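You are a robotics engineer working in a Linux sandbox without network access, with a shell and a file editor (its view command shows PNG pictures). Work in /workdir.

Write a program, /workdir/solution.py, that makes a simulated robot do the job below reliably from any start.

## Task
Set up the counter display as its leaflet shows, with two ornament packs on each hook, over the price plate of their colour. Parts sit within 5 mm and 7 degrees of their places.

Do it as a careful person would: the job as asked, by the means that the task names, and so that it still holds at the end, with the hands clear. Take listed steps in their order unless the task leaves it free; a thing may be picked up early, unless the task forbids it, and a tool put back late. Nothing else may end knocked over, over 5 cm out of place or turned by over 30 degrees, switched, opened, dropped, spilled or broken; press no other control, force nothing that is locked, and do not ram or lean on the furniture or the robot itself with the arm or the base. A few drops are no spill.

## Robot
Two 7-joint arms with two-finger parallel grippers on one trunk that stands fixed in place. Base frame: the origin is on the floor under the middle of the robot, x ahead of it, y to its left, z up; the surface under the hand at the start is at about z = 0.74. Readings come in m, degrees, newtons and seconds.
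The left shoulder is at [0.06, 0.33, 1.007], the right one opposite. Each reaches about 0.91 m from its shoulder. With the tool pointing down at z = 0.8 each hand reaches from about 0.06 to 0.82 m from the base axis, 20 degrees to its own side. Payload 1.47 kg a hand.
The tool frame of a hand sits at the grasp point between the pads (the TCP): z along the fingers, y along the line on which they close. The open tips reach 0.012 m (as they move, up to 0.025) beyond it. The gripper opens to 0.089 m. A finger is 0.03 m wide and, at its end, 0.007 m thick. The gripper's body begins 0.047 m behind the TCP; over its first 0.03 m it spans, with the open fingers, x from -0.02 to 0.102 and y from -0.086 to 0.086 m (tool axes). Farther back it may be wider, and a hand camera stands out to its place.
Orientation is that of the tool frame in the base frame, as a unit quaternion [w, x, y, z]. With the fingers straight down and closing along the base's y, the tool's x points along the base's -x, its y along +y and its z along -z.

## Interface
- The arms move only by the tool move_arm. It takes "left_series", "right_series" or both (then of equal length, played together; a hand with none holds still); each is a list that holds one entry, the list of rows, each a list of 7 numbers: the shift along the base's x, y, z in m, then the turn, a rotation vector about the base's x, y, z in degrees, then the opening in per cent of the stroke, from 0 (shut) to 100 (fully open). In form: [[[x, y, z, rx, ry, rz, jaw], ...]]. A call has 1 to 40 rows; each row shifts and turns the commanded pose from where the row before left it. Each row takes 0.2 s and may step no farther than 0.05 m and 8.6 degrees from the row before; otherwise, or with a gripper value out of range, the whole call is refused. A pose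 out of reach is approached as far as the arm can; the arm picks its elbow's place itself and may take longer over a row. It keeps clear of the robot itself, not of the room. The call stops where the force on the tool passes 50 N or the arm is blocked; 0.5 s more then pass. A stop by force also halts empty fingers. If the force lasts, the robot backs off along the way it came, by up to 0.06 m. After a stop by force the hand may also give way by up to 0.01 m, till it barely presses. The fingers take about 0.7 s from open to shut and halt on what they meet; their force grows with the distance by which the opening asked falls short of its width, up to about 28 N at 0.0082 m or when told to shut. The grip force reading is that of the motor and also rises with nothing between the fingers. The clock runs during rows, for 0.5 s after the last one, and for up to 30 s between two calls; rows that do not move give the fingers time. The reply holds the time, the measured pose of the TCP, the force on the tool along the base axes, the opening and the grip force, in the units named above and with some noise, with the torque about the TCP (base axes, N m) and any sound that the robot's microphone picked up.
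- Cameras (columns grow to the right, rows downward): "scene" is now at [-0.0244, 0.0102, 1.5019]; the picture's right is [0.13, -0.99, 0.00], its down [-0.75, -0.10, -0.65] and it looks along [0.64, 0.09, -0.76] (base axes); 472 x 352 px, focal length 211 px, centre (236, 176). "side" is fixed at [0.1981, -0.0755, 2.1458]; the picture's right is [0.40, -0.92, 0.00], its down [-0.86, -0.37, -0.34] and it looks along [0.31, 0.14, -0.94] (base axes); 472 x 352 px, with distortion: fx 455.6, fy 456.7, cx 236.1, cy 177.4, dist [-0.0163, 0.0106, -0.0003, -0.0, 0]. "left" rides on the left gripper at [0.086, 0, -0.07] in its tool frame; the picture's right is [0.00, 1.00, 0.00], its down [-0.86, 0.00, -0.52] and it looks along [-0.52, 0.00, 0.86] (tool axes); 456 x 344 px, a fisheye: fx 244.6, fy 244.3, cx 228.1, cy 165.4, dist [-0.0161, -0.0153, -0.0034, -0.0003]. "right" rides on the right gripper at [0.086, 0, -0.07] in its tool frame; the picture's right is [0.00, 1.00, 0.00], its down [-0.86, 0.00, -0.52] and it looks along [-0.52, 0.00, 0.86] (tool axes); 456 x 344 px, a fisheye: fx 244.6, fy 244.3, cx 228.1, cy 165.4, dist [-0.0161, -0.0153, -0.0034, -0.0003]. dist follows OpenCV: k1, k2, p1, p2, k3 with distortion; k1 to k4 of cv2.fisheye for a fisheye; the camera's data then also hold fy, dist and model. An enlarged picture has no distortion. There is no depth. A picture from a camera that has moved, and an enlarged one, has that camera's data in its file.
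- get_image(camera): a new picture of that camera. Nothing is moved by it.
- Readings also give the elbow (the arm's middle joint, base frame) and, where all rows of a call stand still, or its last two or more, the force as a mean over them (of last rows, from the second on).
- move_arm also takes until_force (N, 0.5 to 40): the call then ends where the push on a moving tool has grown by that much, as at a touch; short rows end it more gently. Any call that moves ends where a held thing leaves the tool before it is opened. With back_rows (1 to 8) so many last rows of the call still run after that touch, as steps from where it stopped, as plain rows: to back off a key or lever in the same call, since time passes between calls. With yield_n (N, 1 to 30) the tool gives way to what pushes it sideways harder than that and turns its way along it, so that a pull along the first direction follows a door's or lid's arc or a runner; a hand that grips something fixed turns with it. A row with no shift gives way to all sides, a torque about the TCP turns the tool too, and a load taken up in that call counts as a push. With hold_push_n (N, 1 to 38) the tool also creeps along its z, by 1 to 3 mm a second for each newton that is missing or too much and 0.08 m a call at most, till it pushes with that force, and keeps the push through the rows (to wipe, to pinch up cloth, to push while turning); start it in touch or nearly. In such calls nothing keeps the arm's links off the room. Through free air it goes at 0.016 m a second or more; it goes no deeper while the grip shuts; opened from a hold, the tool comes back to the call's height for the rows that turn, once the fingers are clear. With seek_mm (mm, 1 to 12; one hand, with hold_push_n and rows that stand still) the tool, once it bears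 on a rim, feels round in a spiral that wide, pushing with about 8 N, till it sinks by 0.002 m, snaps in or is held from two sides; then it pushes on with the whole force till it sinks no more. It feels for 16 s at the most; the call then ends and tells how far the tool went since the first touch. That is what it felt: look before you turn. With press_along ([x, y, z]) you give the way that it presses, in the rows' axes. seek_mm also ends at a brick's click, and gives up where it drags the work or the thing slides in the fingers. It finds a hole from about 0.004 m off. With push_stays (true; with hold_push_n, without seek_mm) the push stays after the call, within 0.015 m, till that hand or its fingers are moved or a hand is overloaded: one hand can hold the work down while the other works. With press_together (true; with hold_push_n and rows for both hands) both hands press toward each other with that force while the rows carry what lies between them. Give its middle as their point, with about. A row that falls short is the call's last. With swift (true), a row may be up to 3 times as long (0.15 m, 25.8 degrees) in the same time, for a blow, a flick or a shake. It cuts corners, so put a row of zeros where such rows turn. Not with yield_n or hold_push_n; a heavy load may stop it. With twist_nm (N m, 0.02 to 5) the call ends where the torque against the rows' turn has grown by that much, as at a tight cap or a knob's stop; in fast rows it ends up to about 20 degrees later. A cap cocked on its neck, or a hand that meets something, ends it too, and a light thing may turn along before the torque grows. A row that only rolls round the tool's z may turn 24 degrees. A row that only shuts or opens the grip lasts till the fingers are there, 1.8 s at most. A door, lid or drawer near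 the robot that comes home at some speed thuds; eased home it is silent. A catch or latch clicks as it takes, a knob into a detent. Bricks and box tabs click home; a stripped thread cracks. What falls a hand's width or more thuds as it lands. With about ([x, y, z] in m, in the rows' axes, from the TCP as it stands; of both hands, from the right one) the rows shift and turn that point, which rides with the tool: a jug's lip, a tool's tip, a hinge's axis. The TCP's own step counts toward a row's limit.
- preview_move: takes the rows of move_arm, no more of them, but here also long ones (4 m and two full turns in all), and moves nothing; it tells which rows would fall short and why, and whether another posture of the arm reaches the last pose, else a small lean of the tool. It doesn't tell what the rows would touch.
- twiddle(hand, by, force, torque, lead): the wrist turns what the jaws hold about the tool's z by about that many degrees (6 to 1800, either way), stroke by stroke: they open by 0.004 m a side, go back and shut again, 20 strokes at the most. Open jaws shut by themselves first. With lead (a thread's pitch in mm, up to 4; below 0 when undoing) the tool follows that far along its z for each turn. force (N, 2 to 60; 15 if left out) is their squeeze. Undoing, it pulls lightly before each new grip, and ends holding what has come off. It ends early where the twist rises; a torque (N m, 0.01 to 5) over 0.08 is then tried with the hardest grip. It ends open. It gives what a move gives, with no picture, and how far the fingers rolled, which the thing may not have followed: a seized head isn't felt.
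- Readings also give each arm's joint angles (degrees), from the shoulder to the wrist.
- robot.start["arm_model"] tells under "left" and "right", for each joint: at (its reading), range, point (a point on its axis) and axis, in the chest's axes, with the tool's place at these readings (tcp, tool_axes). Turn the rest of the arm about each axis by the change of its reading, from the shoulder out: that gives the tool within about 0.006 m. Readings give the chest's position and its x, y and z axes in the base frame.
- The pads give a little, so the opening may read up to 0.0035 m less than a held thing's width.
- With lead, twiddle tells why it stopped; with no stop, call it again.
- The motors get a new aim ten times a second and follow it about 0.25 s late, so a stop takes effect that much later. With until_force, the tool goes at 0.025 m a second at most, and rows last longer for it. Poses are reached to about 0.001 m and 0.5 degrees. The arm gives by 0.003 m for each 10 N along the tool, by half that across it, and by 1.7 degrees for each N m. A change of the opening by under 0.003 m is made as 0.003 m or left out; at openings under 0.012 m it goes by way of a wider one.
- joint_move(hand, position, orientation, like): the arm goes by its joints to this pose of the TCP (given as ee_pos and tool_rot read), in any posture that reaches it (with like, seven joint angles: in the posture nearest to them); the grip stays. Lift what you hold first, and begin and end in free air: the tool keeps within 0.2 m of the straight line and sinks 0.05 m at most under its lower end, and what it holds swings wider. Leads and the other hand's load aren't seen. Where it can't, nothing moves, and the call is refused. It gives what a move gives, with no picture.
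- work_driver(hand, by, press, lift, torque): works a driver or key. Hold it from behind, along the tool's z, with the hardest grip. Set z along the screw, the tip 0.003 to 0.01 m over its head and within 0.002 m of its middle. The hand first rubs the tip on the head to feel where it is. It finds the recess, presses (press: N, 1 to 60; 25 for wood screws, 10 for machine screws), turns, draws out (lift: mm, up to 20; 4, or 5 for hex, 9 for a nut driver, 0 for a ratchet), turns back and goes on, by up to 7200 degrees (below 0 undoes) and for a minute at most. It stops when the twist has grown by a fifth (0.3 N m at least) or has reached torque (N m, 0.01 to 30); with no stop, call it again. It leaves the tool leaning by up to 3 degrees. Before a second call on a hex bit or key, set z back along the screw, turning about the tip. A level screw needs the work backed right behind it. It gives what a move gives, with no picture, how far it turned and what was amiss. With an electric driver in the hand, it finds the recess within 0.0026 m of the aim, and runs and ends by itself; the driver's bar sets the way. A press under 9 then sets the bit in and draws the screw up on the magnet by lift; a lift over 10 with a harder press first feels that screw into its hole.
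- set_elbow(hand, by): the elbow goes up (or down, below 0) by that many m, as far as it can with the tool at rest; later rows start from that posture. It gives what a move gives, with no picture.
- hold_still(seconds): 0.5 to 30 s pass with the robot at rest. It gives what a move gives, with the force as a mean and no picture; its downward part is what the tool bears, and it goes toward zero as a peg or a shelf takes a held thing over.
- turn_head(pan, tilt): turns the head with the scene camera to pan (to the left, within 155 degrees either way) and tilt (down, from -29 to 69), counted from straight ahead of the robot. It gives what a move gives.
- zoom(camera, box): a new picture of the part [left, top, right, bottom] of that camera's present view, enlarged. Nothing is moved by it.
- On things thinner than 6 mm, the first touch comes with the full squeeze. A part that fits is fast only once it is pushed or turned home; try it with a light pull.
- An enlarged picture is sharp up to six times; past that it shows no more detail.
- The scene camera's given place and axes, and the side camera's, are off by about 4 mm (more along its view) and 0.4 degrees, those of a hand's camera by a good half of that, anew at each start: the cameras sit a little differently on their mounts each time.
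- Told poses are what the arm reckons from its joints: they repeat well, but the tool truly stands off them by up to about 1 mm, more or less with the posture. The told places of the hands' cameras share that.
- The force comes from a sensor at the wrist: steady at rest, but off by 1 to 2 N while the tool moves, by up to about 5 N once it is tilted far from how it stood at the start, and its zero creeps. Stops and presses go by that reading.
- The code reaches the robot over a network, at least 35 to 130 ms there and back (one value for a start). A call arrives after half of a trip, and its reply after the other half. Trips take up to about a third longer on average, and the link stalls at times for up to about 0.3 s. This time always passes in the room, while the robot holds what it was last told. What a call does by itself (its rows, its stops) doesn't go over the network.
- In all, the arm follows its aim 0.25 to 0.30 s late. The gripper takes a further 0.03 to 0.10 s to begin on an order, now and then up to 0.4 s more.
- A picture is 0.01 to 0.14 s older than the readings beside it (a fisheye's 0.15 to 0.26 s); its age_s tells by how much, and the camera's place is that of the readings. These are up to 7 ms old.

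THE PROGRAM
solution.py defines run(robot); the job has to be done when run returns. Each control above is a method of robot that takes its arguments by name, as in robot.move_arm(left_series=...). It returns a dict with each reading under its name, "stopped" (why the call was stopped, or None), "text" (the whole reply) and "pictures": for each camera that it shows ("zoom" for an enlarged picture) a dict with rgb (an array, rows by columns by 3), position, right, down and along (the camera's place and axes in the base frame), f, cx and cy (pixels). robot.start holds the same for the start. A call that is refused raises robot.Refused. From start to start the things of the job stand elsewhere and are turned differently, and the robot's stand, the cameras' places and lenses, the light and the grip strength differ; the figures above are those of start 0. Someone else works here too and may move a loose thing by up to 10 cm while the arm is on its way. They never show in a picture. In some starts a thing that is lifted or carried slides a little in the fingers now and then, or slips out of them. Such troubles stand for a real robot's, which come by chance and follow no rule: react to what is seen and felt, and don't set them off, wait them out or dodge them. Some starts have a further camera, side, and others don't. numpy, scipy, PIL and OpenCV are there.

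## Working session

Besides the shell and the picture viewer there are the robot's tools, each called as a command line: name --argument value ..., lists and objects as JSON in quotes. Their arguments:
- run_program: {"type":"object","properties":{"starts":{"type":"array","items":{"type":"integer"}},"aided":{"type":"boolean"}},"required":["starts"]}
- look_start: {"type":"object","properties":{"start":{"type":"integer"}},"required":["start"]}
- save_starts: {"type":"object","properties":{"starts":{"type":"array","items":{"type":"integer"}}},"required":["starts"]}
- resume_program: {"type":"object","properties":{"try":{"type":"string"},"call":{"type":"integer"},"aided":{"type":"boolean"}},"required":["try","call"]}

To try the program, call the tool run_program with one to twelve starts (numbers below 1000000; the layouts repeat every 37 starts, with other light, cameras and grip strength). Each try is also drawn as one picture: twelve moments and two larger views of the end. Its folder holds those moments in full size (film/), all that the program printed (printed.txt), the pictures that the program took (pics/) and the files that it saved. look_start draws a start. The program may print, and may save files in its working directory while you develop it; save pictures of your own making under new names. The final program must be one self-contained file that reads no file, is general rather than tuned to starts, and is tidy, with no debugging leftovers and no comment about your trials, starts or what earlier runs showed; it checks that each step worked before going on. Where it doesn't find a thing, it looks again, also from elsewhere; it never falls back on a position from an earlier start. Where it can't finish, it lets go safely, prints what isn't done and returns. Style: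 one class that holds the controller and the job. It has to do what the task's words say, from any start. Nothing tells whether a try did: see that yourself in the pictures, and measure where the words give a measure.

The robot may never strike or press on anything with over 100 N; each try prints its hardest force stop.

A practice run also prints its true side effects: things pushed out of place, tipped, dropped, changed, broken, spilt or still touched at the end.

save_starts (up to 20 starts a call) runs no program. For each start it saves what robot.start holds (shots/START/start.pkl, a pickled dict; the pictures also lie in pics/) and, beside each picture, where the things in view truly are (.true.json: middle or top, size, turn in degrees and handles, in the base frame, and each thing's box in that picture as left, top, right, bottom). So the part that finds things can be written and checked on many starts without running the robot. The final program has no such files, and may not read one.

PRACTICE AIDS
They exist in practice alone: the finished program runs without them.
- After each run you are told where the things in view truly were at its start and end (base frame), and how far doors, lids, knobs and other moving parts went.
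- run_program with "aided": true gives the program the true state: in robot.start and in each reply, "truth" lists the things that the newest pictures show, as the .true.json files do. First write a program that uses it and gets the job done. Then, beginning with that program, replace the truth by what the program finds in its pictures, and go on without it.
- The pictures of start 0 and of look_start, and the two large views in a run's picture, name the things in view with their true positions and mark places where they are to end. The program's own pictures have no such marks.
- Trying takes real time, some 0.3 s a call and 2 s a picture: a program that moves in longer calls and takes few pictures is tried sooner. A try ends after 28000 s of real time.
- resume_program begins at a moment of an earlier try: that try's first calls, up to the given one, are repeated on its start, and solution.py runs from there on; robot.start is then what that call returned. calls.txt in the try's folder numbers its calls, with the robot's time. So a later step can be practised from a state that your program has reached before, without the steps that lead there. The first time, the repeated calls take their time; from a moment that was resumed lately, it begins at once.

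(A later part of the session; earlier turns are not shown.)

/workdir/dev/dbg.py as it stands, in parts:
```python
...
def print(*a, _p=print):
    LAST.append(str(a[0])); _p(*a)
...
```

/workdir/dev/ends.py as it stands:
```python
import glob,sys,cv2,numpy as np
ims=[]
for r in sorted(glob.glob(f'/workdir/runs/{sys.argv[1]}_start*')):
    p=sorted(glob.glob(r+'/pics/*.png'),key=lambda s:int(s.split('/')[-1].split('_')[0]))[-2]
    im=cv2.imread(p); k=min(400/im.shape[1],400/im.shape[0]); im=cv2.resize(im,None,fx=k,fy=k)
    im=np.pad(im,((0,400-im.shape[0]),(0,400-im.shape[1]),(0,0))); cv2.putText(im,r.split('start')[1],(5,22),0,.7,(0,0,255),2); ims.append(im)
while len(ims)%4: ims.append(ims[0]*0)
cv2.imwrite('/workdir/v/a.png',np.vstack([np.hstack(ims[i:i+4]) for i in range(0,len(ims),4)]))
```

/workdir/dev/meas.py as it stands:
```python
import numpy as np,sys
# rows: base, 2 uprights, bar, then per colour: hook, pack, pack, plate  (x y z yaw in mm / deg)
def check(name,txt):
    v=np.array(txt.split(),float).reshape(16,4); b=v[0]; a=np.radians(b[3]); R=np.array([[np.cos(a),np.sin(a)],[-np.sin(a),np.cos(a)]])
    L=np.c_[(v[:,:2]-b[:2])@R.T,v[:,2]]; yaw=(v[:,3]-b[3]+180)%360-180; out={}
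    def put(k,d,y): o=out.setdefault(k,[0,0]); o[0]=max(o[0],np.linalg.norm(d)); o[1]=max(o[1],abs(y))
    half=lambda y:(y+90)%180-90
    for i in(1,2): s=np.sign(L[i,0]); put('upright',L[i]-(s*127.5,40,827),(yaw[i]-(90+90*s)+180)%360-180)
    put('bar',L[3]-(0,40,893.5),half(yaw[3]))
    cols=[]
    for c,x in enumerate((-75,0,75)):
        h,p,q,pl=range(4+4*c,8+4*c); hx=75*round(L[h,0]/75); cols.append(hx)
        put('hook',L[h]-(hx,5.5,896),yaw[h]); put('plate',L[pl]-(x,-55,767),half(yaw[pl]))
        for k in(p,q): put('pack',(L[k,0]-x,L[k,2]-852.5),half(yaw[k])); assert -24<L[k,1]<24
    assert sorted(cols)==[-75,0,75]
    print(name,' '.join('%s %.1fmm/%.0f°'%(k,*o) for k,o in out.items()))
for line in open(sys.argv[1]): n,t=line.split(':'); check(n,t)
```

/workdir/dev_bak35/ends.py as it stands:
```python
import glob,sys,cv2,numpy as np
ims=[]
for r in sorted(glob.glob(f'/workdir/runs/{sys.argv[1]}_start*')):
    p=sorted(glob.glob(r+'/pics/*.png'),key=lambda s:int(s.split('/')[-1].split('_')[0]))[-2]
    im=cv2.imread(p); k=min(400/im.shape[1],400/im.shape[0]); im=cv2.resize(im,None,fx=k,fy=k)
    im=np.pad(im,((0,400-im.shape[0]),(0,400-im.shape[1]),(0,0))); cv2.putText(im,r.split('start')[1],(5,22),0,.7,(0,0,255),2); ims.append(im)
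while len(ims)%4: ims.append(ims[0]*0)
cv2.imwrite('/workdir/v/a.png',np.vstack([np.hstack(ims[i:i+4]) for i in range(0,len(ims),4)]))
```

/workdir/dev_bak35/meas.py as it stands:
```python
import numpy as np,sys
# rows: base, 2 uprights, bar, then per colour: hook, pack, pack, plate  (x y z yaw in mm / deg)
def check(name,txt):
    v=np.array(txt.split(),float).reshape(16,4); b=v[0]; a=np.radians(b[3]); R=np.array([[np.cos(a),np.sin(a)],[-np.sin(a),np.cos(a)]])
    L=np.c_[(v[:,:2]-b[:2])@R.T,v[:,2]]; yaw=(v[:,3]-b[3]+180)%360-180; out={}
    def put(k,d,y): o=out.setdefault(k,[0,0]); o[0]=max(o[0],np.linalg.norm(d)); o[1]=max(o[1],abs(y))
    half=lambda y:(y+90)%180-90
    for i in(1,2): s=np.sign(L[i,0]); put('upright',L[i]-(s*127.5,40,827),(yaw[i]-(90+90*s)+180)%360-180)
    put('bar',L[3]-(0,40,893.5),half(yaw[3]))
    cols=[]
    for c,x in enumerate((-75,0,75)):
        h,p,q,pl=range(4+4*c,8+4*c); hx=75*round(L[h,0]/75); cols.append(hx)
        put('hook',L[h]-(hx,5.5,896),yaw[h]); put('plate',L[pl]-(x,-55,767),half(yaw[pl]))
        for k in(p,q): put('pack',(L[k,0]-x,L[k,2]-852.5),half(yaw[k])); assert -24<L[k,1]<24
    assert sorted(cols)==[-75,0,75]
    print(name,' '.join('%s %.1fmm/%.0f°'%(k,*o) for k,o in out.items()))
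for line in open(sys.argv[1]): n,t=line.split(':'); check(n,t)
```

run_program --starts '[236,242,246,248,249,250,251,252,253,254,262,273]'

```text
start 236: the program ran to its end; ended at 1092 s after 683 calls; force stops 0; side effects: none; picture: runs/038_start236/film.png
truly, at the start (base frame, m): display base middle [0.646, 0.097, 0.763], turned -87.0 degrees; slotted upright middle [0.785, 0.408, 0.82], turned -89.0 degrees; slotted upright middle [0.787, 0.338, 0.82], turned 91.0 degrees; notched crossbar middle [0.677, 0.286, 0.751], turned 178.0 degrees; bar hook middle [0.529, 0.418, 0.755], turned -97.0 degrees; snowflake ornament pack middle [0.644, -0.172, 0.778], turned 120.0 degrees; snowflake ornament pack middle [0.551, -0.138, 0.778], turned -175.0 degrees; price plate middle [0.701, 0.371, 0.76], turned -89.0 degrees; bar hook middle [0.495, 0.259, 0.755], turned 164.0 degrees; penguin ornament pack middle [0.739, -0.1, 0.778], turned 124.0 degrees; penguin ornament pack middle [0.792, -0.141, 0.778], turned 84.0 degrees; price plate middle [0.741, 0.372, 0.76], turned -89.0 degrees; bar hook middle [0.53, 0.49, 0.755], turned -148.0 degrees; star ornament pack middle [0.742, -0.239, 0.778], turned -70.0 degrees; star ornament pack middle [0.653, -0.103, 0.778], turned -113.0 degrees; price plate middle [0.661, 0.37, 0.76], turned -89.0 degrees
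truly, at the end (base frame, m): display base middle [0.646, 0.097, 0.763], turned -87.0 degrees; slotted upright middle [0.678, 0.227, 0.827], turned -87.0 degrees; slotted upright middle [0.693, -0.028, 0.827], turned 93.0 degrees; notched crossbar middle [0.684, 0.1, 0.893], turned 93.0 degrees; bar hook middle [0.645, 0.173, 0.896], turned -87.0 degrees; snowflake ornament pack middle [0.631, 0.172, 0.852], turned 93.0 degrees; snowflake ornament pack middle [0.652, 0.173, 0.853], turned 94.0 degrees; price plate middle [0.586, 0.169, 0.767], turned 93.0 degrees; bar hook middle [0.654, 0.023, 0.896], turned -87.0 degrees; penguin ornament pack middle [0.635, 0.097, 0.852], turned 93.0 degrees; penguin ornament pack middle [0.656, 0.098, 0.853], turned 94.0 degrees; price plate middle [0.591, 0.094, 0.767], turned -87.0 degrees; bar hook middle [0.65, 0.097, 0.896], turned -87.0 degrees; star ornament pack middle [0.659, 0.023, 0.853], turned -86.0 degrees; star ornament pack middle [0.64, 0.022, 0.852], turned -86.0 degrees; price plate middle [0.596, 0.019, 0.767], turned -86.0 degrees
The display is set up.

start 242: the program ran to its end; ended at 1017 s after 654 calls; force stops 0; side effects: none; picture: runs/038_start242/film.png
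truly, at the start (base frame, m): display base middle [0.675, -0.02, 0.763], turned -83.0 degrees; slotted upright middle [0.696, 0.275, 0.82], turned -103.0 degrees; slotted upright middle [0.68, 0.206, 0.82], turned 77.0 degrees; notched crossbar middle [0.465, -0.039, 0.755], turned -89.0 degrees; bar hook middle [0.604, 0.363, 0.755], turned -98.0 degrees; snowflake ornament pack middle [0.791, -0.296, 0.778], turned -120.0 degrees; snowflake ornament pack middle [0.552, -0.092, 0.778], turned 73.0 degrees; price plate middle [0.605, 0.259, 0.76], turned -103.0 degrees; bar hook middle [0.847, 0.324, 0.755], turned 42.0 degrees; penguin ornament pack middle [0.495, -0.334, 0.778], turned 134.0 degrees; penguin ornament pack middle [0.54, -0.242, 0.778], turned -105.0 degrees; price plate middle [0.644, 0.25, 0.76], turned -103.0 degrees; bar hook middle [0.522, 0.086, 0.755], turned -11.0 degrees; star ornament pack middle [0.596, -0.307, 0.778], turned -90.0 degrees; star ornament pack middle [0.683, -0.353, 0.778], turned -153.0 degrees; price plate middle [0.566, 0.268, 0.76], turned -103.0 degrees
truly, at the end (base frame, m): display base middle [0.675, -0.02, 0.763], turned -83.0 degrees; slotted upright middle [0.729, -0.142, 0.827], turned 97.0 degrees; slotted upright middle [0.7, 0.112, 0.827], turned -83.0 degrees; notched crossbar middle [0.714, -0.015, 0.893], turned 97.0 degrees; bar hook middle [0.688, -0.094, 0.896], turned -83.0 degrees; snowflake ornament pack middle [0.657, 0.054, 0.852], turned -84.0 degrees; snowflake ornament pack middle [0.678, 0.056, 0.853], turned -82.0 degrees; price plate middle [0.612, 0.049, 0.767], turned 97.0 degrees; bar hook middle [0.671, 0.056, 0.896], turned -83.0 degrees; penguin ornament pack middle [0.687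, -0.018, 0.853], turned -84.0 degrees; penguin ornament pack middle [0.664, -0.021, 0.852], turned -83.0 degrees; price plate middle [0.621, -0.025, 0.767], turned -84.0 degrees; bar hook middle [0.68, -0.019, 0.896], turned -83.0 degrees; star ornament pack middle [0.673, -0.096, 0.852], turned -84.0 degrees; star ornament pack middle [0.697, -0.094, 0.854], turned -83.0 degrees; price plate middle [0.629, -0.1, 0.767], turned -84.0 degrees
The display is set up.

start 246: the program ran to its end; ended at 1190 s after 727 calls; force stops 0; side effects: none; picture: runs/038_start246/film.png
truly, at the start (base frame, m): display base middle [0.725, -0.018, 0.763], turned -89.0 degrees; slotted upright middle [0.734, 0.269, 0.82], turned -92.0 degrees; slotted upright middle [0.731, 0.199, 0.82], turned 88.0 degrees; notched crossbar middle [0.568, -0.021, 0.755], turned -83.0 degrees; bar hook middle [0.504, 0.126, 0.755], turned 151.0 degrees; snowflake ornament pack middle [0.522, -0.29, 0.778], turned 5.0 degrees; snowflake ornament pack middle [0.765, -0.211, 0.778], turned -13.0 degrees; price plate middle [0.647, 0.238, 0.76], turned -92.0 degrees; bar hook middle [0.525, 0.4, 0.755], turned 89.0 degrees; penguin ornament pack middle [0.643, -0.217, 0.778], turned -76.0 degrees; penguin ornament pack middle [0.627, -0.303, 0.778], turned -37.0 degrees; price plate middle [0.687, 0.236, 0.76], turned -92.0 degrees; bar hook middle [0.737, 0.401, 0.755], turned 140.0 degrees; star ornament pack middle [0.818, -0.312, 0.778], turned -171.0 degrees; star ornament pack middle [0.498, -0.183, 0.778], turned 131.0 degrees; price plate middle [0.608, 0.239, 0.76], turned -92.0 degrees
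truly, at the end (base frame, m): display base middle [0.725, -0.018, 0.763], turned -89.0 degrees; slotted upright middle [0.762, 0.111, 0.827], turned -89.0 degrees; slotted upright middle [0.766, -0.145, 0.827], turned 91.0 degrees; notched crossbar middle [0.763, -0.017, 0.893], turned -89.0 degrees; bar hook middle [0.728, -0.017, 0.896], turned -89.0 degrees; snowflake ornament pack middle [0.713, 0.057, 0.852], turned 91.0 degrees; snowflake ornament pack middle [0.734, 0.057, 0.853], turned -89.0 degrees; price plate middle [0.669, 0.056, 0.767], turned 91.0 degrees; bar hook middle [0.727, 0.057, 0.896], turned -89.0 degrees; penguin ornament pack middle [0.715, -0.017, 0.852], turned 91.0 degrees; penguin ornament pack middle [0.735, -0.017, 0.853], turned 92.0 degrees; price plate middle [0.67, -0.019, 0.767], turned -89.0 degrees; bar hook middle [0.73, -0.092, 0.896], turned -89.0 degrees; star ornament pack middle [0.715, -0.093, 0.852], turned 91.0 degrees; star ornament pack middle [0.736, -0.092, 0.853], turned -91.0 degrees; price plate middle [0.671, -0.093, 0.767], turned -89.0 degrees
The display is set up.

start 248: the program ran to its end; ended at 1310 s after 808 calls; force stops 0; side effects: none; picture: runs/038_start248/film.png
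truly, at the start (base frame, m): display base middle [0.529, -0.096, 0.763], turned -89.0 degrees; slotted upright middle [0.636, 0.202, 0.82], turned -82.0 degrees; slotted upright middle [0.647, 0.132, 0.82], turned 98.0 degrees; notched crossbar middle [0.397, -0.085, 0.755], turned -94.0 degrees; bar hook middle [0.445, 0.114, 0.755], turned -42.0 degrees; snowflake ornament pack middle [0.406, -0.263, 0.778], turned -118.0 degrees; snowflake ornament pack middle [0.643, -0.164, 0.778], turned 102.0 degrees; price plate middle [0.557, 0.155, 0.76], turned -82.0 degrees; bar hook middle [0.399, 0.232, 0.755], turned 107.0 degrees; penguin ornament pack middle [0.413, -0.354, 0.778], turned 178.0 degrees; penguin ornament pack middle [0.577, -0.296, 0.778], turned -83.0 degrees; price plate middle [0.597, 0.161, 0.76], turned -82.0 degrees; bar hook middle [0.338, 0.068, 0.755], turned 8.0 degrees; star ornament pack middle [0.683, -0.402, 0.778], turned 27.0 degrees; star ornament pack middle [0.529, -0.359, 0.778], turned 119.0 degrees; price plate middle [0.518, 0.149, 0.76], turned -82.0 degrees
truly, at the end (base frame, m): display base middle [0.529, -0.096, 0.763], turned -89.0 degrees; slotted upright middle [0.566, 0.033, 0.827], turned -89.0 degrees; slotted upright middle [0.571, -0.223, 0.827], turned 91.0 degrees; notched crossbar middle [0.567, -0.096, 0.893], turned -89.0 degrees; bar hook middle [0.534, -0.171, 0.896], turned -89.0 degrees; snowflake ornament pack middle [0.538, -0.021, 0.853], turned -89.0 degrees; snowflake ornament pack middle [0.516, -0.021, 0.851], turned -88.0 degrees; price plate middle [0.473, -0.022, 0.767], turned -89.0 degrees; bar hook middle [0.531, -0.021, 0.896], turned -89.0 degrees; penguin ornament pack middle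 [0.539, -0.096, 0.853], turned 91.0 degrees; penguin ornament pack middle [0.519, -0.097, 0.852], turned 92.0 degrees; price plate middle [0.474, -0.097, 0.767], turned -89.0 degrees; bar hook middle [0.533, -0.097, 0.896], turned -89.0 degrees; star ornament pack middle [0.541, -0.171, 0.853], turned 91.0 degrees; star ornament pack middle [0.52, -0.171, 0.852], turned 91.0 degrees; price plate middle [0.476, -0.172, 0.767], turned -89.0 degrees
Setback: the upright slipped out of the left hand.
Setback: the plate slipped out of the left hand.
The display is set up.

start 249: the program ran to its end; ended at 1278 s after 802 calls; force stops 0; side effects: none; picture: runs/038_start249/film.png
truly, at the start (base frame, m): display base middle [0.602, -0.06, 0.763], turned -96.0 degrees; slotted upright middle [0.722, 0.235, 0.82], turned -82.0 degrees; slotted upright middle [0.731, 0.166, 0.82], turned 98.0 degrees; notched crossbar middle [0.479, -0.003, 0.755], turned -92.0 degrees; bar hook middle [0.494, 0.282, 0.755], turned -174.0 degrees; snowflake ornament pack middle [0.751, -0.178, 0.778], turned -178.0 degrees; snowflake ornament pack middle [0.463, -0.269, 0.778], turned 52.0 degrees; price plate middle [0.642, 0.189, 0.76], turned -82.0 degrees; bar hook middle [0.814, 0.224, 0.755], turned 159.0 degrees; penguin ornament pack middle [0.658, -0.318, 0.778], turned -169.0 degrees; penguin ornament pack middle [0.655, -0.397, 0.778], turned 109.0 degrees; price plate middle [0.682, 0.194, 0.76], turned -82.0 degrees; bar hook middle [0.406, 0.063, 0.755], turned -166.0 degrees; star ornament pack middle [0.733, -0.048, 0.778], turned 80.0 degrees; star ornament pack middle [0.515, -0.372, 0.778], turned 48.0 degrees; price plate middle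 [0.603, 0.184, 0.76], turned -82.0 degrees
truly, at the end (base frame, m): display base middle [0.602, -0.06, 0.763], turned -96.0 degrees; slotted upright middle [0.654, 0.063, 0.827], turned -96.0 degrees; slotted upright middle [0.628, -0.191, 0.827], turned 84.0 degrees; notched crossbar middle [0.64, -0.064, 0.893], turned 84.0 degrees; bar hook middle [0.613, 0.013, 0.896], turned -96.0 degrees; snowflake ornament pack middle [0.6, 0.015, 0.852], turned 85.0 degrees; snowflake ornament pack middle [0.621, 0.013, 0.853], turned 85.0 degrees; price plate middle [0.555, 0.021, 0.767], turned -96.0 degrees; bar hook middle [0.598, -0.135, 0.896], turned -96.0 degrees; penguin ornament pack middle [0.613, -0.061, 0.853], turned 84.0 degrees; penguin ornament pack middle [0.591, -0.059, 0.852], turned 85.0 degrees; price plate middle [0.547, -0.054, 0.767], turned -96.0 degrees; bar hook middle [0.606, -0.06, 0.896], turned -96.0 degrees; star ornament pack middle [0.583, -0.134, 0.852], turned -96.0 degrees; star ornament pack middle [0.605, -0.136, 0.853], turned -96.0 degrees; price plate middle [0.54, -0.129, 0.767], turned -96.0 degrees
Setback: the pack slipped out of the right hand.
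Setback: the pack and its place do not show as they should.
The display is set up.

start 250: the program ran to its end; ended at 1082 s after 675 calls; force stops 0; side effects: none; picture: runs/038_start250/film.png
truly, at the start (base frame, m): display base middle [0.608, -0.069, 0.763], turned -85.0 degrees; slotted upright middle [0.629, 0.224, 0.82], turned -89.0 degrees; slotted upright middle [0.63, 0.154, 0.82], turned 91.0 degrees; notched crossbar middle [0.455, -0.14, 0.755], turned -94.0 degrees; bar hook middle [0.589, 0.318, 0.755], turned 97.0 degrees; snowflake ornament pack middle [0.621, -0.383, 0.778], turned -110.0 degrees; snowflake ornament pack middle [0.392, -0.22, 0.778], turned -126.0 degrees; price plate middle [0.544, 0.188, 0.76], turned -89.0 degrees; bar hook middle [0.412, 0.074, 0.755], turned 163.0 degrees; penguin ornament pack middle [0.689, -0.285, 0.778], turned 44.0 degrees; penguin ornament pack middle [0.483, -0.336, 0.778], turned 76.0 degrees; price plate middle [0.584, 0.188, 0.76], turned -89.0 degrees; bar hook middle [0.426, 0.18, 0.755], turned -138.0 degrees; star ornament pack middle [0.747, -0.427, 0.778], turned -127.0 degrees; star ornament pack middle [0.431, -0.365, 0.778], turned 104.0 degrees; price plate middle [0.504, 0.187, 0.76], turned -89.0 degrees
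truly, at the end (base frame, m): display base middle [0.608, -0.069, 0.763], turned -85.0 degrees; slotted upright middle [0.658, -0.193, 0.827], turned 95.0 degrees; slotted upright middle [0.635, 0.062, 0.827], turned -85.0 degrees; notched crossbar middle [0.646, -0.065, 0.893], turned 95.0 degrees; bar hook middle [0.618, -0.143, 0.896], turned -85.0 degrees; snowflake ornament pack middle [0.59, 0.004, 0.852], turned -85.0 degrees; snowflake ornament pack middle [0.611, 0.006, 0.853], turned 95.0 degrees; price plate middle [0.546, 0.001, 0.767], turned 95.0 degrees; bar hook middle [0.605, 0.006, 0.896], turned -85.0 degrees; penguin ornament pack middle [0.618, -0.067, 0.853], turned -85.0 degrees; penguin ornament pack middle [0.597, -0.069, 0.852], turned 96.0 degrees; price plate middle [0.553, -0.074, 0.767], turned 95.0 degrees; bar hook middle [0.611, -0.068, 0.896], turned -85.0 degrees; star ornament pack middle [0.602, -0.145, 0.852], turned -85.0 degrees; star ornament pack middle [0.625, -0.143, 0.853], turned -84.0 degrees; price plate middle [0.56, -0.149, 0.767], turned -85.0 degrees
The display is set up.

start 251: the program ran to its end; ended at 1162 s after 742 calls; force stops 0; side effects: none; picture: runs/038_start251/film.png
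truly, at the start (base frame, m): display base middle [0.654, 0.005, 0.763], turned -86.0 degrees; slotted upright middle [0.724, 0.294, 0.82], turned -89.0 degrees; slotted upright middle [0.725, 0.224, 0.82], turned 91.0 degrees; notched crossbar middle [0.506, 0.036, 0.755], turned -82.0 degrees; bar hook middle [0.518, 0.404, 0.755], turned -141.0 degrees; snowflake ornament pack middle [0.552, -0.28, 0.778], turned -121.0 degrees; snowflake ornament pack middle [0.713, -0.329, 0.778], turned 76.0 degrees; price plate middle [0.639, 0.257, 0.76], turned -89.0 degrees; bar hook middle [0.605, 0.41, 0.755], turned -140.0 degrees; penguin ornament pack middle [0.492, -0.338, 0.778], turned -62.0 degrees; penguin ornament pack middle [0.444, -0.106, 0.778], turned -84.0 degrees; price plate middle [0.679, 0.258, 0.76], turned -89.0 degrees; bar hook middle [0.422, 0.124, 0.755], turned -26.0 degrees; star ornament pack middle [0.526, -0.166, 0.778], turned 165.0 degrees; star ornament pack middle [0.735, -0.25, 0.778], turned 159.0 degrees; price plate middle [0.599, 0.256, 0.76], turned -89.0 degrees
truly, at the end (base frame, m): display base middle [0.654, 0.005, 0.763], turned -86.0 degrees; slotted upright middle [0.684, 0.135, 0.827], turned -86.0 degrees; slotted upright middle [0.702, -0.12, 0.827], turned 94.0 degrees; notched crossbar middle [0.693, 0.007, 0.893], turned 94.0 degrees; bar hook middle [0.658, 0.004, 0.896], turned -86.0 degrees; snowflake ornament pack middle [0.66, 0.079, 0.853], turned 94.0 degrees; snowflake ornament pack middle [0.639, 0.078, 0.852], turned 94.0 degrees; price plate middle [0.594, 0.076, 0.767], turned 94.0 degrees; bar hook middle [0.664, -0.071, 0.896], turned -86.0 degrees; penguin ornament pack middle [0.644, 0.003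, 0.852], turned -86.0 degrees; penguin ornament pack middle [0.665, 0.004, 0.853], turned 94.0 degrees; price plate middle [0.599, 0.001, 0.767], turned -87.0 degrees; bar hook middle [0.653, 0.079, 0.896], turned -86.0 degrees; star ornament pack middle [0.649, -0.072, 0.852], turned 95.0 degrees; star ornament pack middle [0.67, -0.071, 0.853], turned -86.0 degrees; price plate middle [0.605, -0.074, 0.767], turned -86.0 degrees
Setback: the left hand missed the hook.
The display is set up.

start 252: the program ran to its end; ended at 1077 s after 696 calls; force stops 0; side effects: none; picture: runs/038_start252/film.png
truly, at the start (base frame, m): display base middle [0.575, -0.06, 0.763], turned -95.0 degrees; slotted upright middle [0.558, 0.238, 0.82], turned -97.0 degrees; slotted upright middle [0.55, 0.169, 0.82], turned 83.0 degrees; notched crossbar middle [0.387, -0.088, 0.755], turned -82.0 degrees; bar hook middle [0.437, 0.083, 0.755], turned -104.0 degrees; snowflake ornament pack middle [0.325, -0.287, 0.778], turned 18.0 degrees; snowflake ornament pack middle [0.449, -0.141, 0.778], turned 75.0 degrees; price plate middle [0.47, 0.214, 0.76], turned -97.0 degrees; bar hook middle [0.731, 0.229, 0.755], turned -44.0 degrees; penguin ornament pack middle [0.516, -0.282, 0.778], turned 88.0 degrees; penguin ornament pack middle [0.411, -0.318, 0.778], turned 60.0 degrees; price plate middle [0.51, 0.209, 0.76], turned -97.0 degrees; bar hook middle [0.34, 0.134, 0.755], turned 101.0 degrees; star ornament pack middle [0.346, -0.436, 0.778], turned -150.0 degrees; star ornament pack middle [0.539, -0.367, 0.778], turned 156.0 degrees; price plate middle [0.43, 0.218, 0.76], turned -97.0 degrees
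truly, at the end (base frame, m): display base middle [0.575, -0.06, 0.763], turned -95.0 degrees; slotted upright middle [0.603, -0.191, 0.827], turned 85.0 degrees; slotted upright middle [0.625, 0.064, 0.827], turned -95.0 degrees; notched crossbar middle [0.613, -0.064, 0.893], turned 85.0 degrees; bar hook middle [0.585, 0.014, 0.896], turned -95.0 degrees; snowflake ornament pack middle [0.571, 0.016, 0.852], turned -95.0 degrees; snowflake ornament pack middle [0.593, 0.014, 0.853], turned -95.0 degrees; price plate middle [0.527, 0.02, 0.767], turned 85.0 degrees; bar hook middle [0.573, -0.136, 0.896], turned -95.0 degrees; penguin ornament pack middle [0.585, -0.062, 0.853], turned -94.0 degrees; penguin ornament pack middle [0.565, -0.06, 0.852], turned 86.0 degrees; price plate middle [0.52, -0.055, 0.767], turned 85.0 degrees; bar hook middle [0.579, -0.061, 0.896], turned -95.0 degrees; star ornament pack middle [0.556, -0.134, 0.852], turned -94.0 degrees; star ornament pack middle [0.576, -0.136, 0.853], turned 85.0 degrees; price plate middle [0.514, -0.129, 0.767], turned -95.0 degrees
The display is set up.

start 253: the program ran to its end; ended at 1133 s after 705 calls; force stops 0; side effects: none; picture: runs/038_start253/film.png
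truly, at the start (base frame, m): display base middle [0.635, 0.01, 0.763], turned -90.0 degrees; slotted upright middle [0.696, 0.3, 0.82], turned -77.0 degrees; slotted upright middle [0.712, 0.231, 0.82], turned 103.0 degrees; notched crossbar middle [0.578, -0.268, 0.751], turned -21.0 degrees; bar hook middle [0.509, 0.197, 0.755], turned -156.0 degrees; snowflake ornament pack middle [0.536, 0.055, 0.778], turned 106.0 degrees; snowflake ornament pack middle [0.825, -0.339, 0.778], turned -125.0 degrees; price plate middle [0.621, 0.246, 0.76], turned -77.0 degrees; bar hook middle [0.422, 0.31, 0.755], turned 164.0 degrees; penguin ornament pack middle [0.48, -0.359, 0.778], turned -24.0 degrees; penguin ornament pack middle [0.751, -0.104, 0.778], turned 20.0 degrees; price plate middle [0.66, 0.255, 0.76], turned -77.0 degrees; bar hook middle [0.506, 0.385, 0.755], turned -55.0 degrees; star ornament pack middle [0.752, -0.289, 0.778], turned -160.0 degrees; star ornament pack middle [0.579, -0.377, 0.778], turned 87.0 degrees; price plate middle [0.582, 0.237, 0.76], turned -77.0 degrees
truly, at the end (base frame, m): display base middle [0.635, 0.01, 0.763], turned -90.0 degrees; slotted upright middle [0.674, 0.138, 0.827], turned -90.0 degrees; slotted upright middle [0.674, -0.118, 0.827], turned 90.0 degrees; notched crossbar middle [0.673, 0.011, 0.893], turned -90.0 degrees; bar hook middle [0.639, 0.085, 0.896], turned -90.0 degrees; snowflake ornament pack middle [0.645, 0.085, 0.853], turned 90.0 degrees; snowflake ornament pack middle [0.626, 0.085, 0.852], turned -90.0 degrees; price plate middle [0.58, 0.085, 0.767], turned -91.0 degrees; bar hook middle [0.639, 0.011, 0.896], turned -90.0 degrees; penguin ornament pack middle [0.624, 0.011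, 0.852], turned -90.0 degrees; penguin ornament pack middle [0.646, 0.01, 0.853], turned -90.0 degrees; price plate middle [0.58, 0.01, 0.767], turned -90.0 degrees; bar hook middle [0.639, -0.065, 0.896], turned -90.0 degrees; star ornament pack middle [0.623, -0.065, 0.852], turned -90.0 degrees; star ornament pack middle [0.645, -0.065, 0.853], turned 91.0 degrees; price plate middle [0.58, -0.065, 0.767], turned -90.0 degrees
Setback: the left hand missed the hook.
The display is set up.

start 254: the program ran to its end; ended at 1115 s after 685 calls; force stops 0; side effects: none; picture: runs/038_start254/film.png
truly, at the start (base frame, m): display base middle [0.618, -0.005, 0.763], turned -86.0 degrees; slotted upright middle [0.698, 0.293, 0.82], turned -77.0 degrees; slotted upright middle [0.714, 0.225, 0.82], turned 103.0 degrees; notched crossbar middle [0.455, -0.057, 0.755], turned -85.0 degrees; bar hook middle [0.422, 0.187, 0.755], turned -146.0 degrees; snowflake ornament pack middle [0.668, -0.283, 0.778], turned 44.0 degrees; snowflake ornament pack middle [0.59, -0.264, 0.778], turned -22.0 degrees; price plate middle [0.623, 0.24, 0.76], turned -77.0 degrees; bar hook middle [0.492, 0.395, 0.755], turned 6.0 degrees; penguin ornament pack middle [0.669, -0.206, 0.778], turned 175.0 degrees; penguin ornament pack middle [0.481, -0.257, 0.778], turned -67.0 degrees; price plate middle [0.662, 0.249, 0.76], turned -77.0 degrees; bar hook middle [0.466, 0.289, 0.755], turned -138.0 degrees; star ornament pack middle [0.737, -0.071, 0.778], turned -88.0 degrees; star ornament pack middle [0.501, -0.328, 0.778], turned -68.0 degrees; price plate middle [0.584, 0.232, 0.76], turned -77.0 degrees
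truly, at the end (base frame, m): display base middle [0.618, -0.005, 0.763], turned -86.0 degrees; slotted upright middle [0.648, 0.125, 0.827], turned -86.0 degrees; slotted upright middle [0.666, -0.13, 0.827], turned 94.0 degrees; notched crossbar middle [0.657, -0.003, 0.893], turned 94.0 degrees; bar hook middle [0.623, -0.006, 0.896], turned -86.0 degrees; snowflake ornament pack middle [0.622, 0.07, 0.853], turned -84.0 degrees; snowflake ornament pack middle [0.602, 0.068, 0.852], turned 94.0 degrees; price plate middle [0.558, 0.066, 0.767], turned -86.0 degrees; bar hook middle [0.628, -0.08, 0.896], turned -86.0 degrees; penguin ornament pack middle [0.629, -0.005, 0.853], turned 94.0 degrees; penguin ornament pack middle [0.608, -0.007, 0.852], turned -86.0 degrees; price plate middle [0.563, -0.009, 0.767], turned -86.0 degrees; bar hook middle [0.617, 0.069, 0.896], turned -86.0 degrees; star ornament pack middle [0.634, -0.08, 0.853], turned -86.0 degrees; star ornament pack middle [0.612, -0.082, 0.852], turned -85.0 degrees; price plate middle [0.568, -0.083, 0.767], turned 93.0 degrees
The display is set up.

start 262: the program ran to its end; ended at 1429 s after 873 calls; force stops 0; side effects: none; picture: runs/038_start262/film.png
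truly, at the start (base frame, m): display base middle [0.676, 0.023, 0.763], turned -88.0 degrees; slotted upright middle [0.724, 0.307, 0.82], turned -80.0 degrees; slotted upright middle [0.736, 0.238, 0.82], turned 100.0 degrees; notched crossbar middle [0.528, 0.038, 0.755], turned -80.0 degrees; bar hook middle [0.796, -0.014, 0.755], turned 29.0 degrees; snowflake ornament pack middle [0.663, -0.231, 0.778], turned 96.0 degrees; snowflake ornament pack middle [0.587, -0.202, 0.778], turned -40.0 degrees; price plate middle [0.646, 0.258, 0.76], turned -80.0 degrees; bar hook middle [0.88, 0.358, 0.755], turned -180.0 degrees; penguin ornament pack middle [0.682, -0.305, 0.778], turned 4.0 degrees; penguin ornament pack middle [0.815, -0.344, 0.778], turned -27.0 degrees; price plate middle [0.686, 0.265, 0.76], turned -80.0 degrees; bar hook middle [0.619, 0.408, 0.755], turned -170.0 degrees; star ornament pack middle [0.77, -0.267, 0.778], turned -9.0 degrees; star ornament pack middle [0.53, -0.155, 0.778], turned 112.0 degrees; price plate middle [0.607, 0.251, 0.76], turned -80.0 degrees
truly, at the end (base frame, m): display base middle [0.676, 0.023, 0.763], turned -88.0 degrees; slotted upright middle [0.71, 0.153, 0.827], turned -88.0 degrees; slotted upright middle [0.721, -0.103, 0.827], turned 92.0 degrees; notched crossbar middle [0.715, 0.024, 0.893], turned 92.0 degrees; bar hook middle [0.677, 0.097, 0.896], turned -88.0 degrees; snowflake ornament pack middle [0.663, 0.097, 0.852], turned 92.0 degrees; snowflake ornament pack middle [0.684, 0.098, 0.853], turned 93.0 degrees; price plate middle [0.618, 0.096, 0.767], turned 93.0 degrees; bar hook middle [0.683, -0.053, 0.896], turned -88.0 degrees; penguin ornament pack middle [0.687, 0.024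, 0.853], turned -88.0 degrees; penguin ornament pack middle [0.666, 0.023, 0.852], turned -87.0 degrees; price plate middle [0.621, 0.021, 0.767], turned -88.0 degrees; bar hook middle [0.68, 0.024, 0.896], turned -88.0 degrees; star ornament pack middle [0.668, -0.053, 0.852], turned -88.0 degrees; star ornament pack middle [0.69, -0.052, 0.853], turned -87.0 degrees; price plate middle [0.624, -0.054, 0.767], turned -88.0 degrees
The display is set up.

start 273: the program ran to its end; ended at 1098 s after 709 calls; force stops 0; side effects: none; picture: runs/038_start273/film.png
truly, at the start (base frame, m): display base middle [0.646, 0.097, 0.763], turned -87.0 degrees; slotted upright middle [0.785, 0.408, 0.82], turned -89.0 degrees; slotted upright middle [0.787, 0.338, 0.82], turned 91.0 degrees; notched crossbar middle [0.677, 0.286, 0.751], turned 178.0 degrees; bar hook middle [0.529, 0.418, 0.755], turned -97.0 degrees; snowflake ornament pack middle [0.644, -0.172, 0.778], turned 120.0 degrees; snowflake ornament pack middle [0.551, -0.138, 0.778], turned -175.0 degrees; price plate middle [0.701, 0.371, 0.76], turned -89.0 degrees; bar hook middle [0.495, 0.259, 0.755], turned 164.0 degrees; penguin ornament pack middle [0.739, -0.1, 0.778], turned 124.0 degrees; penguin ornament pack middle [0.792, -0.141, 0.778], turned 84.0 degrees; price plate middle [0.741, 0.372, 0.76], turned -89.0 degrees; bar hook middle [0.53, 0.49, 0.755], turned -148.0 degrees; star ornament pack middle [0.742, -0.239, 0.778], turned -70.0 degrees; star ornament pack middle [0.653, -0.103, 0.778], turned -113.0 degrees; price plate middle [0.661, 0.37, 0.76], turned -89.0 degrees
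truly, at the end (base frame, m): display base middle [0.646, 0.097, 0.763], turned -87.0 degrees; slotted upright middle [0.677, 0.227, 0.827], turned -87.0 degrees; slotted upright middle [0.693, -0.028, 0.827], turned 93.0 degrees; notched crossbar middle [0.684, 0.1, 0.893], turned 93.0 degrees; bar hook middle [0.645, 0.172, 0.896], turned -87.0 degrees; snowflake ornament pack middle [0.631, 0.17, 0.852], turned 94.0 degrees; snowflake ornament pack middle [0.653, 0.172, 0.853], turned 94.0 degrees; price plate middle [0.587, 0.169, 0.767], turned -87.0 degrees; bar hook middle [0.654, 0.022, 0.896], turned -87.0 degrees; penguin ornament pack middle [0.635, 0.097, 0.852], turned 94.0 degrees; penguin ornament pack middle [0.657, 0.098, 0.853], turned 93.0 degrees; price plate middle [0.591, 0.094, 0.767], turned -87.0 degrees; bar hook middle [0.65, 0.098, 0.896], turned -87.0 degrees; star ornament pack middle [0.661, 0.022, 0.853], turned -86.0 degrees; star ornament pack middle [0.64, 0.021, 0.852], turned -86.0 degrees; price plate middle [0.596, 0.02, 0.767], turned 94.0 degrees
Setback: the right arm did not reach its posture: it took another.
The display is set up.
```

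```bash
cd /workdir/dev; cat > end38.txt <<'E'
236: 646 97 763 -87 678 227 827 -87 693 -28 827 93 684 100 893 93 645 173 896 -87 631 172 852 93 652 173 853 94 586 169 767 93 654 23 896 -87 635 97 852 93 656 98 853 94 591 94 767 -87 650 97 896 -87 659 23 853 -86 640 22 852 -86 596 19 767 -86
242: 675 -20 763 -83 729 -142 827 97 700 112 827 -83 714 -15 893 97 688 -94 896 -83 657 54 852 -84 678 56 853 -82 612 49 767 97 671 56 896 -83 687 -18 853 -84 664 -21 852 -83 621 -25 767 -84 680 -19 896 -83 673 -96 852 -84 697 -94 854 -83 629 -100 767 -84
246: 725 -18 763 -89 762 111 827 -89 766 -145 827 91 763 -17 893 -89 728 -17 896 -89 713 57 852 91 734 57 853 -89 669 56 767 91 727 57 896 -89 715 -17 852 91 735 -17 853 92 670 -19 767 -89 730 -92 896 -89 715 -93 852 91 736 -92 853 -91 671 -93 767 -89
248: 529 -96 763 -89 566 33 827 -89 571 -223 827 91 567 -96 893 -89 534 -171 896 -89 538 -21 853 -89 516 -21 851 -88 473 -22 767 -89 531 -21 896 -89 539 -96 853 91 519 -97 852 92 474 -97 767 -89 533 -97 896 -89 541 -171 853 91 520 -171 852 91 476 -172 767 -89
249: 602 -60 763 -96 654 63 827 -96 628 -191 827 84 640 -64 893 84 613 13 896 -96 600 15 852 85 621 13 853 85 555 21 767 -96 598 -135 896 -96 613 -61 853 84 591 -59 852 85 547 -54 767 -96 606 -60 896 -96 583 -134 852 -96 605 -136 853 -96 540 -129 767 -96
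250: 608 -69 763 -85 658 -193 827 95 635 62 827 -85 646 -65 893 95 618 -143 896 -85 590 4 852 -85 611 6 853 95 546 1 767 95 605 6 896 -85 618 -67 853 -85 597 -69 852 96 553 -74 767 95 611 -68 896 -85 602 -145 852 -85 625 -143 853 -84 560 -149 767 -85
251: 654 5 763 -86 684 135 827 -86 702 -120 827 94 693 7 893 94 658 4 896 -86 660 79 853 94 639 78 852 94 594 76 767 94 664 -71 896 -86 644 3 852 -86 665 4 853 94 599 1 767 -87 653 79 896 -86 649 -72 852 95 670 -71 853 -86 605 -74 767 -86
252: 575 -60 763 -95 603 -191 827 85 625 64 827 -95 613 -64 893 85 585 14 896 -95 571 16 852 -95 593 14 853 -95 527 20 767 85 573 -136 896 -95 585 -62 853 -94 565 -60 852 86 520 -55 767 85 579 -61 896 -95 556 -134 852 -94 576 -136 853 85 514 -129 767 -95
253: 635 10 763 -90 674 138 827 -90 674 -118 827 90 673 11 893 -90 639 85 896 -90 645 85 853 90 626 85 852 -90 580 85 767 -91 639 11 896 -90 624 11 852 -90 646 10 853 -90 580 10 767 -90 639 -65 896 -90 623 -65 852 -90 645 -65 853 91 580 -65 767 -90
254: 618 -5 763 -86 648 125 827 -86 666 -130 827 94 657 -3 893 94 623 -6 896 -86 622 70 853 -84 602 68 852 94 558 66 767 -86 628 -80 896 -86 629 -5 853 94 608 -7 852 -86 563 -9 767 -86 617 69 896 -86 634 -80 853 -86 612 -82 852 -85 568 -83 767 93
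262: 676 23 763 -88 710 153 827 -88 721 -103 827 92 715 24 893 92 677 97 896 -88 663 97 852 92 684 98 853 93 618 96 767 93 683 -53 896 -88 687 24 853 -88 666 23 852 -87 621 21 767 -88 680 24 896 -88 668 -53 852 -88 690 -52 853 -87 624 -54 767 -88
273: 646 97 763 -87 677 227 827 -87 693 -28 827 93 684 100 893 93 645 172 896 -87 631 170 852 94 653 172 853 94 587 169 767 -87 654 22 896 -87 635 97 852 94 657 98 853 93 591 94 767 -87 650 98 896 -87 661 22 853 -86 640 21 852 -86 596 20 767 94
E
python3 meas.py end38.txt; python3 ends.py 038; md5sum /workdir/solution.py final_d.py ../runs/038_start273/solution.py; pgrep -fa memlog
```

```text
236 upright 1.4mm/0° bar 2.2mm/0° hook 2.7mm/0° plate 1.2mm/1° pack 0.8mm/1°
242 upright 1.3mm/0° bar 0.9mm/0° hook 1.6mm/0° plate 1.8mm/1° pack 1.9mm/1°
246 upright 1.2mm/0° bar 2.1mm/0° hook 2.7mm/0° plate 1.0mm/0° pack 1.3mm/2°
248 upright 1.1mm/0° bar 2.2mm/0° hook 2.2mm/0° plate 0.7mm/0° pack 1.5mm/1°
249 upright 1.2mm/0° bar 1.9mm/0° hook 2.5mm/0° plate 0.7mm/0° pack 0.8mm/1°
250 upright 1.8mm/0° bar 2.0mm/0° hook 2.5mm/0° plate 0.7mm/0° pack 1.2mm/1°
251 upright 1.0mm/0° bar 1.3mm/0° hook 2.0mm/0° plate 0.7mm/1° pack 2.0mm/1°
252 upright 1.1mm/0° bar 2.0mm/0° hook 2.0mm/0° plate 1.0mm/0° pack 1.2mm/1°
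253 upright 1.1mm/0° bar 2.3mm/0° hook 1.8mm/0° plate 0.0mm/1° pack 1.1mm/1°
254 upright 1.0mm/0° bar 1.3mm/0° hook 1.7mm/0° plate 0.7mm/1° pack 1.5mm/2°
262 upright 1.9mm/0° bar 1.2mm/0° hook 2.2mm/0° plate 0.4mm/1° pack 0.8mm/1°
273 upright 2.3mm/0° bar 2.2mm/0° hook 2.6mm/0° plate 1.3mm/1° pack 1.4mm/1°
81c3bdf6c826f150feea36baea3b56c9  /workdir/solution.py
81c3bdf6c826f150feea36baea3b56c9  final_d.py
81c3bdf6c826f150feea36baea3b56c9  ../runs/038_start273/solution.py
```

View /workdir/v/a.png

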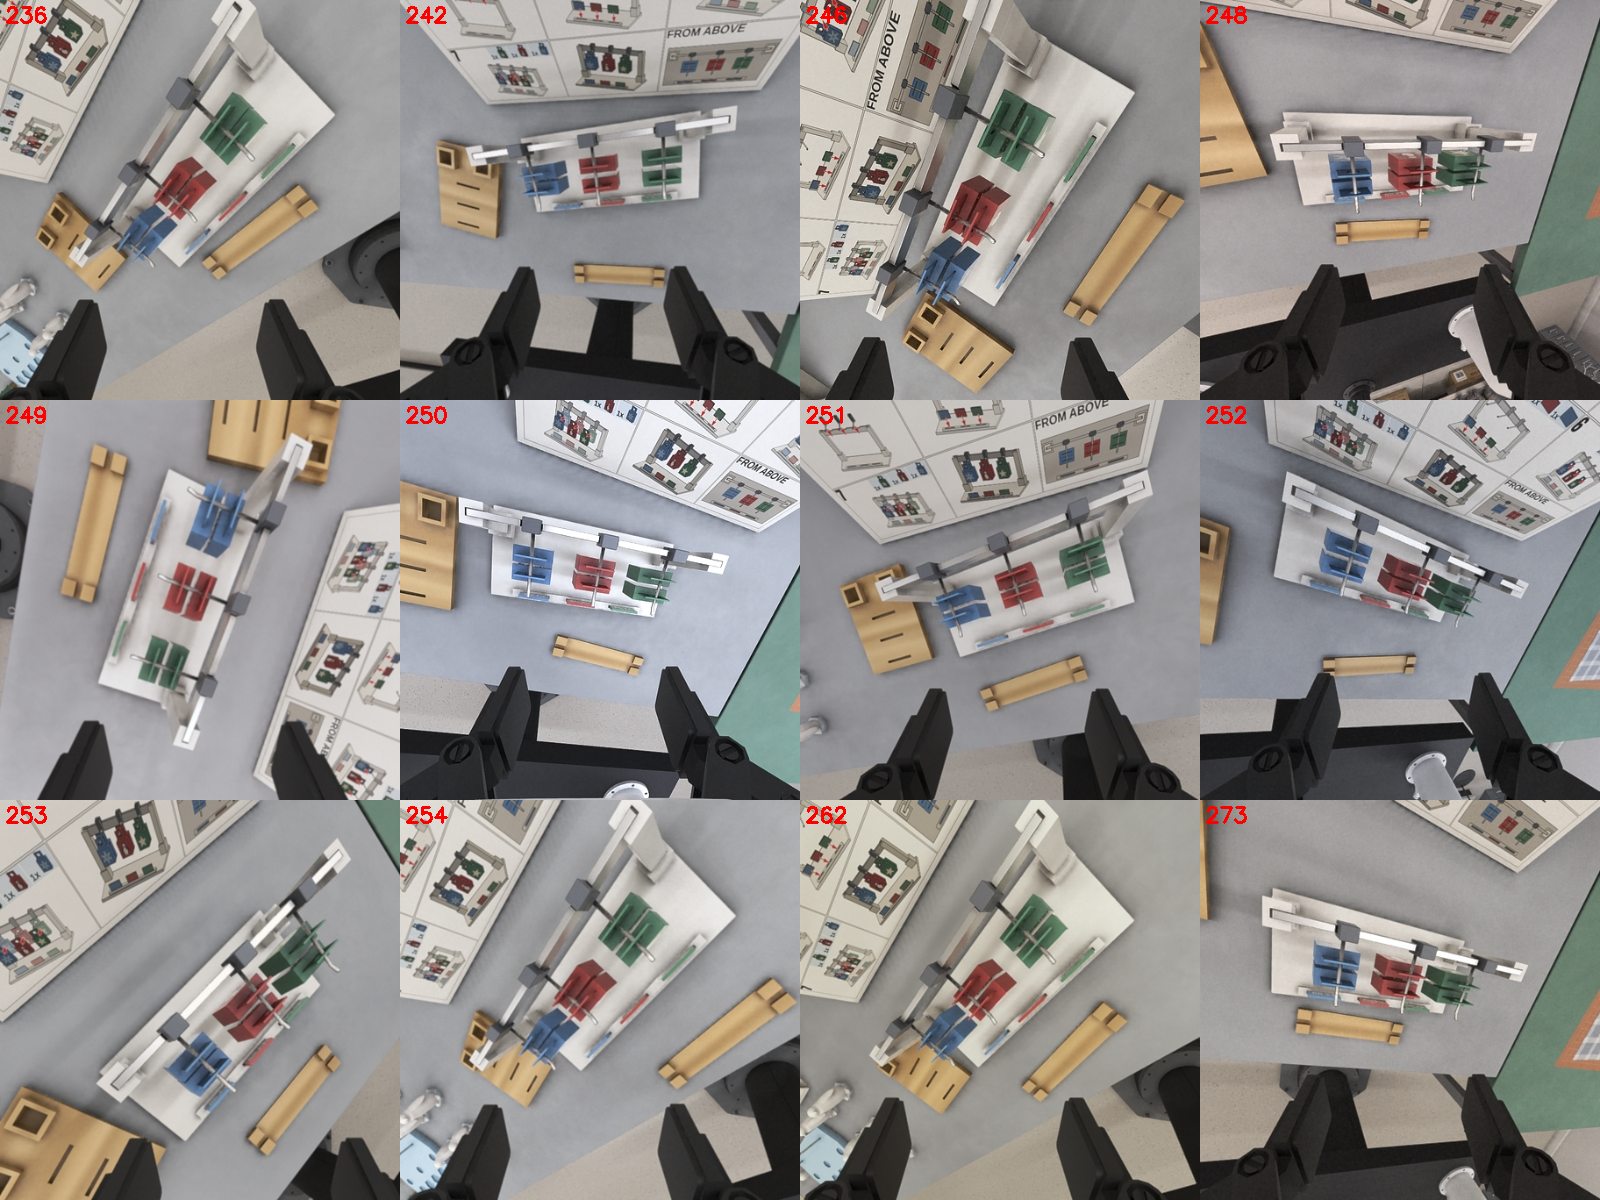

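```bash
cd /workdir && md5sum solution.py dev/final_d.py && python3 -c "import ast;t=ast.parse(open('solution.py').read());print([ (type(n).__name__,n.name) for n in t.body if isinstance(n,ast.ClassDef) or (isinstance(n,ast.FunctionDef) and n.name=='run')])" && grep -nE "open\(|truth|pickle|imwrite|np\.load|np\.save" solution.py | head
```

```text
81c3bdf6c826f150feea36baea3b56c9  solution.py
81c3bdf6c826f150feea36baea3b56c9  dev/final_d.py
[('ClassDef', 'Setback'), ('ClassDef', 'DisplayBuilder'), ('FunctionDef', 'run')]
```

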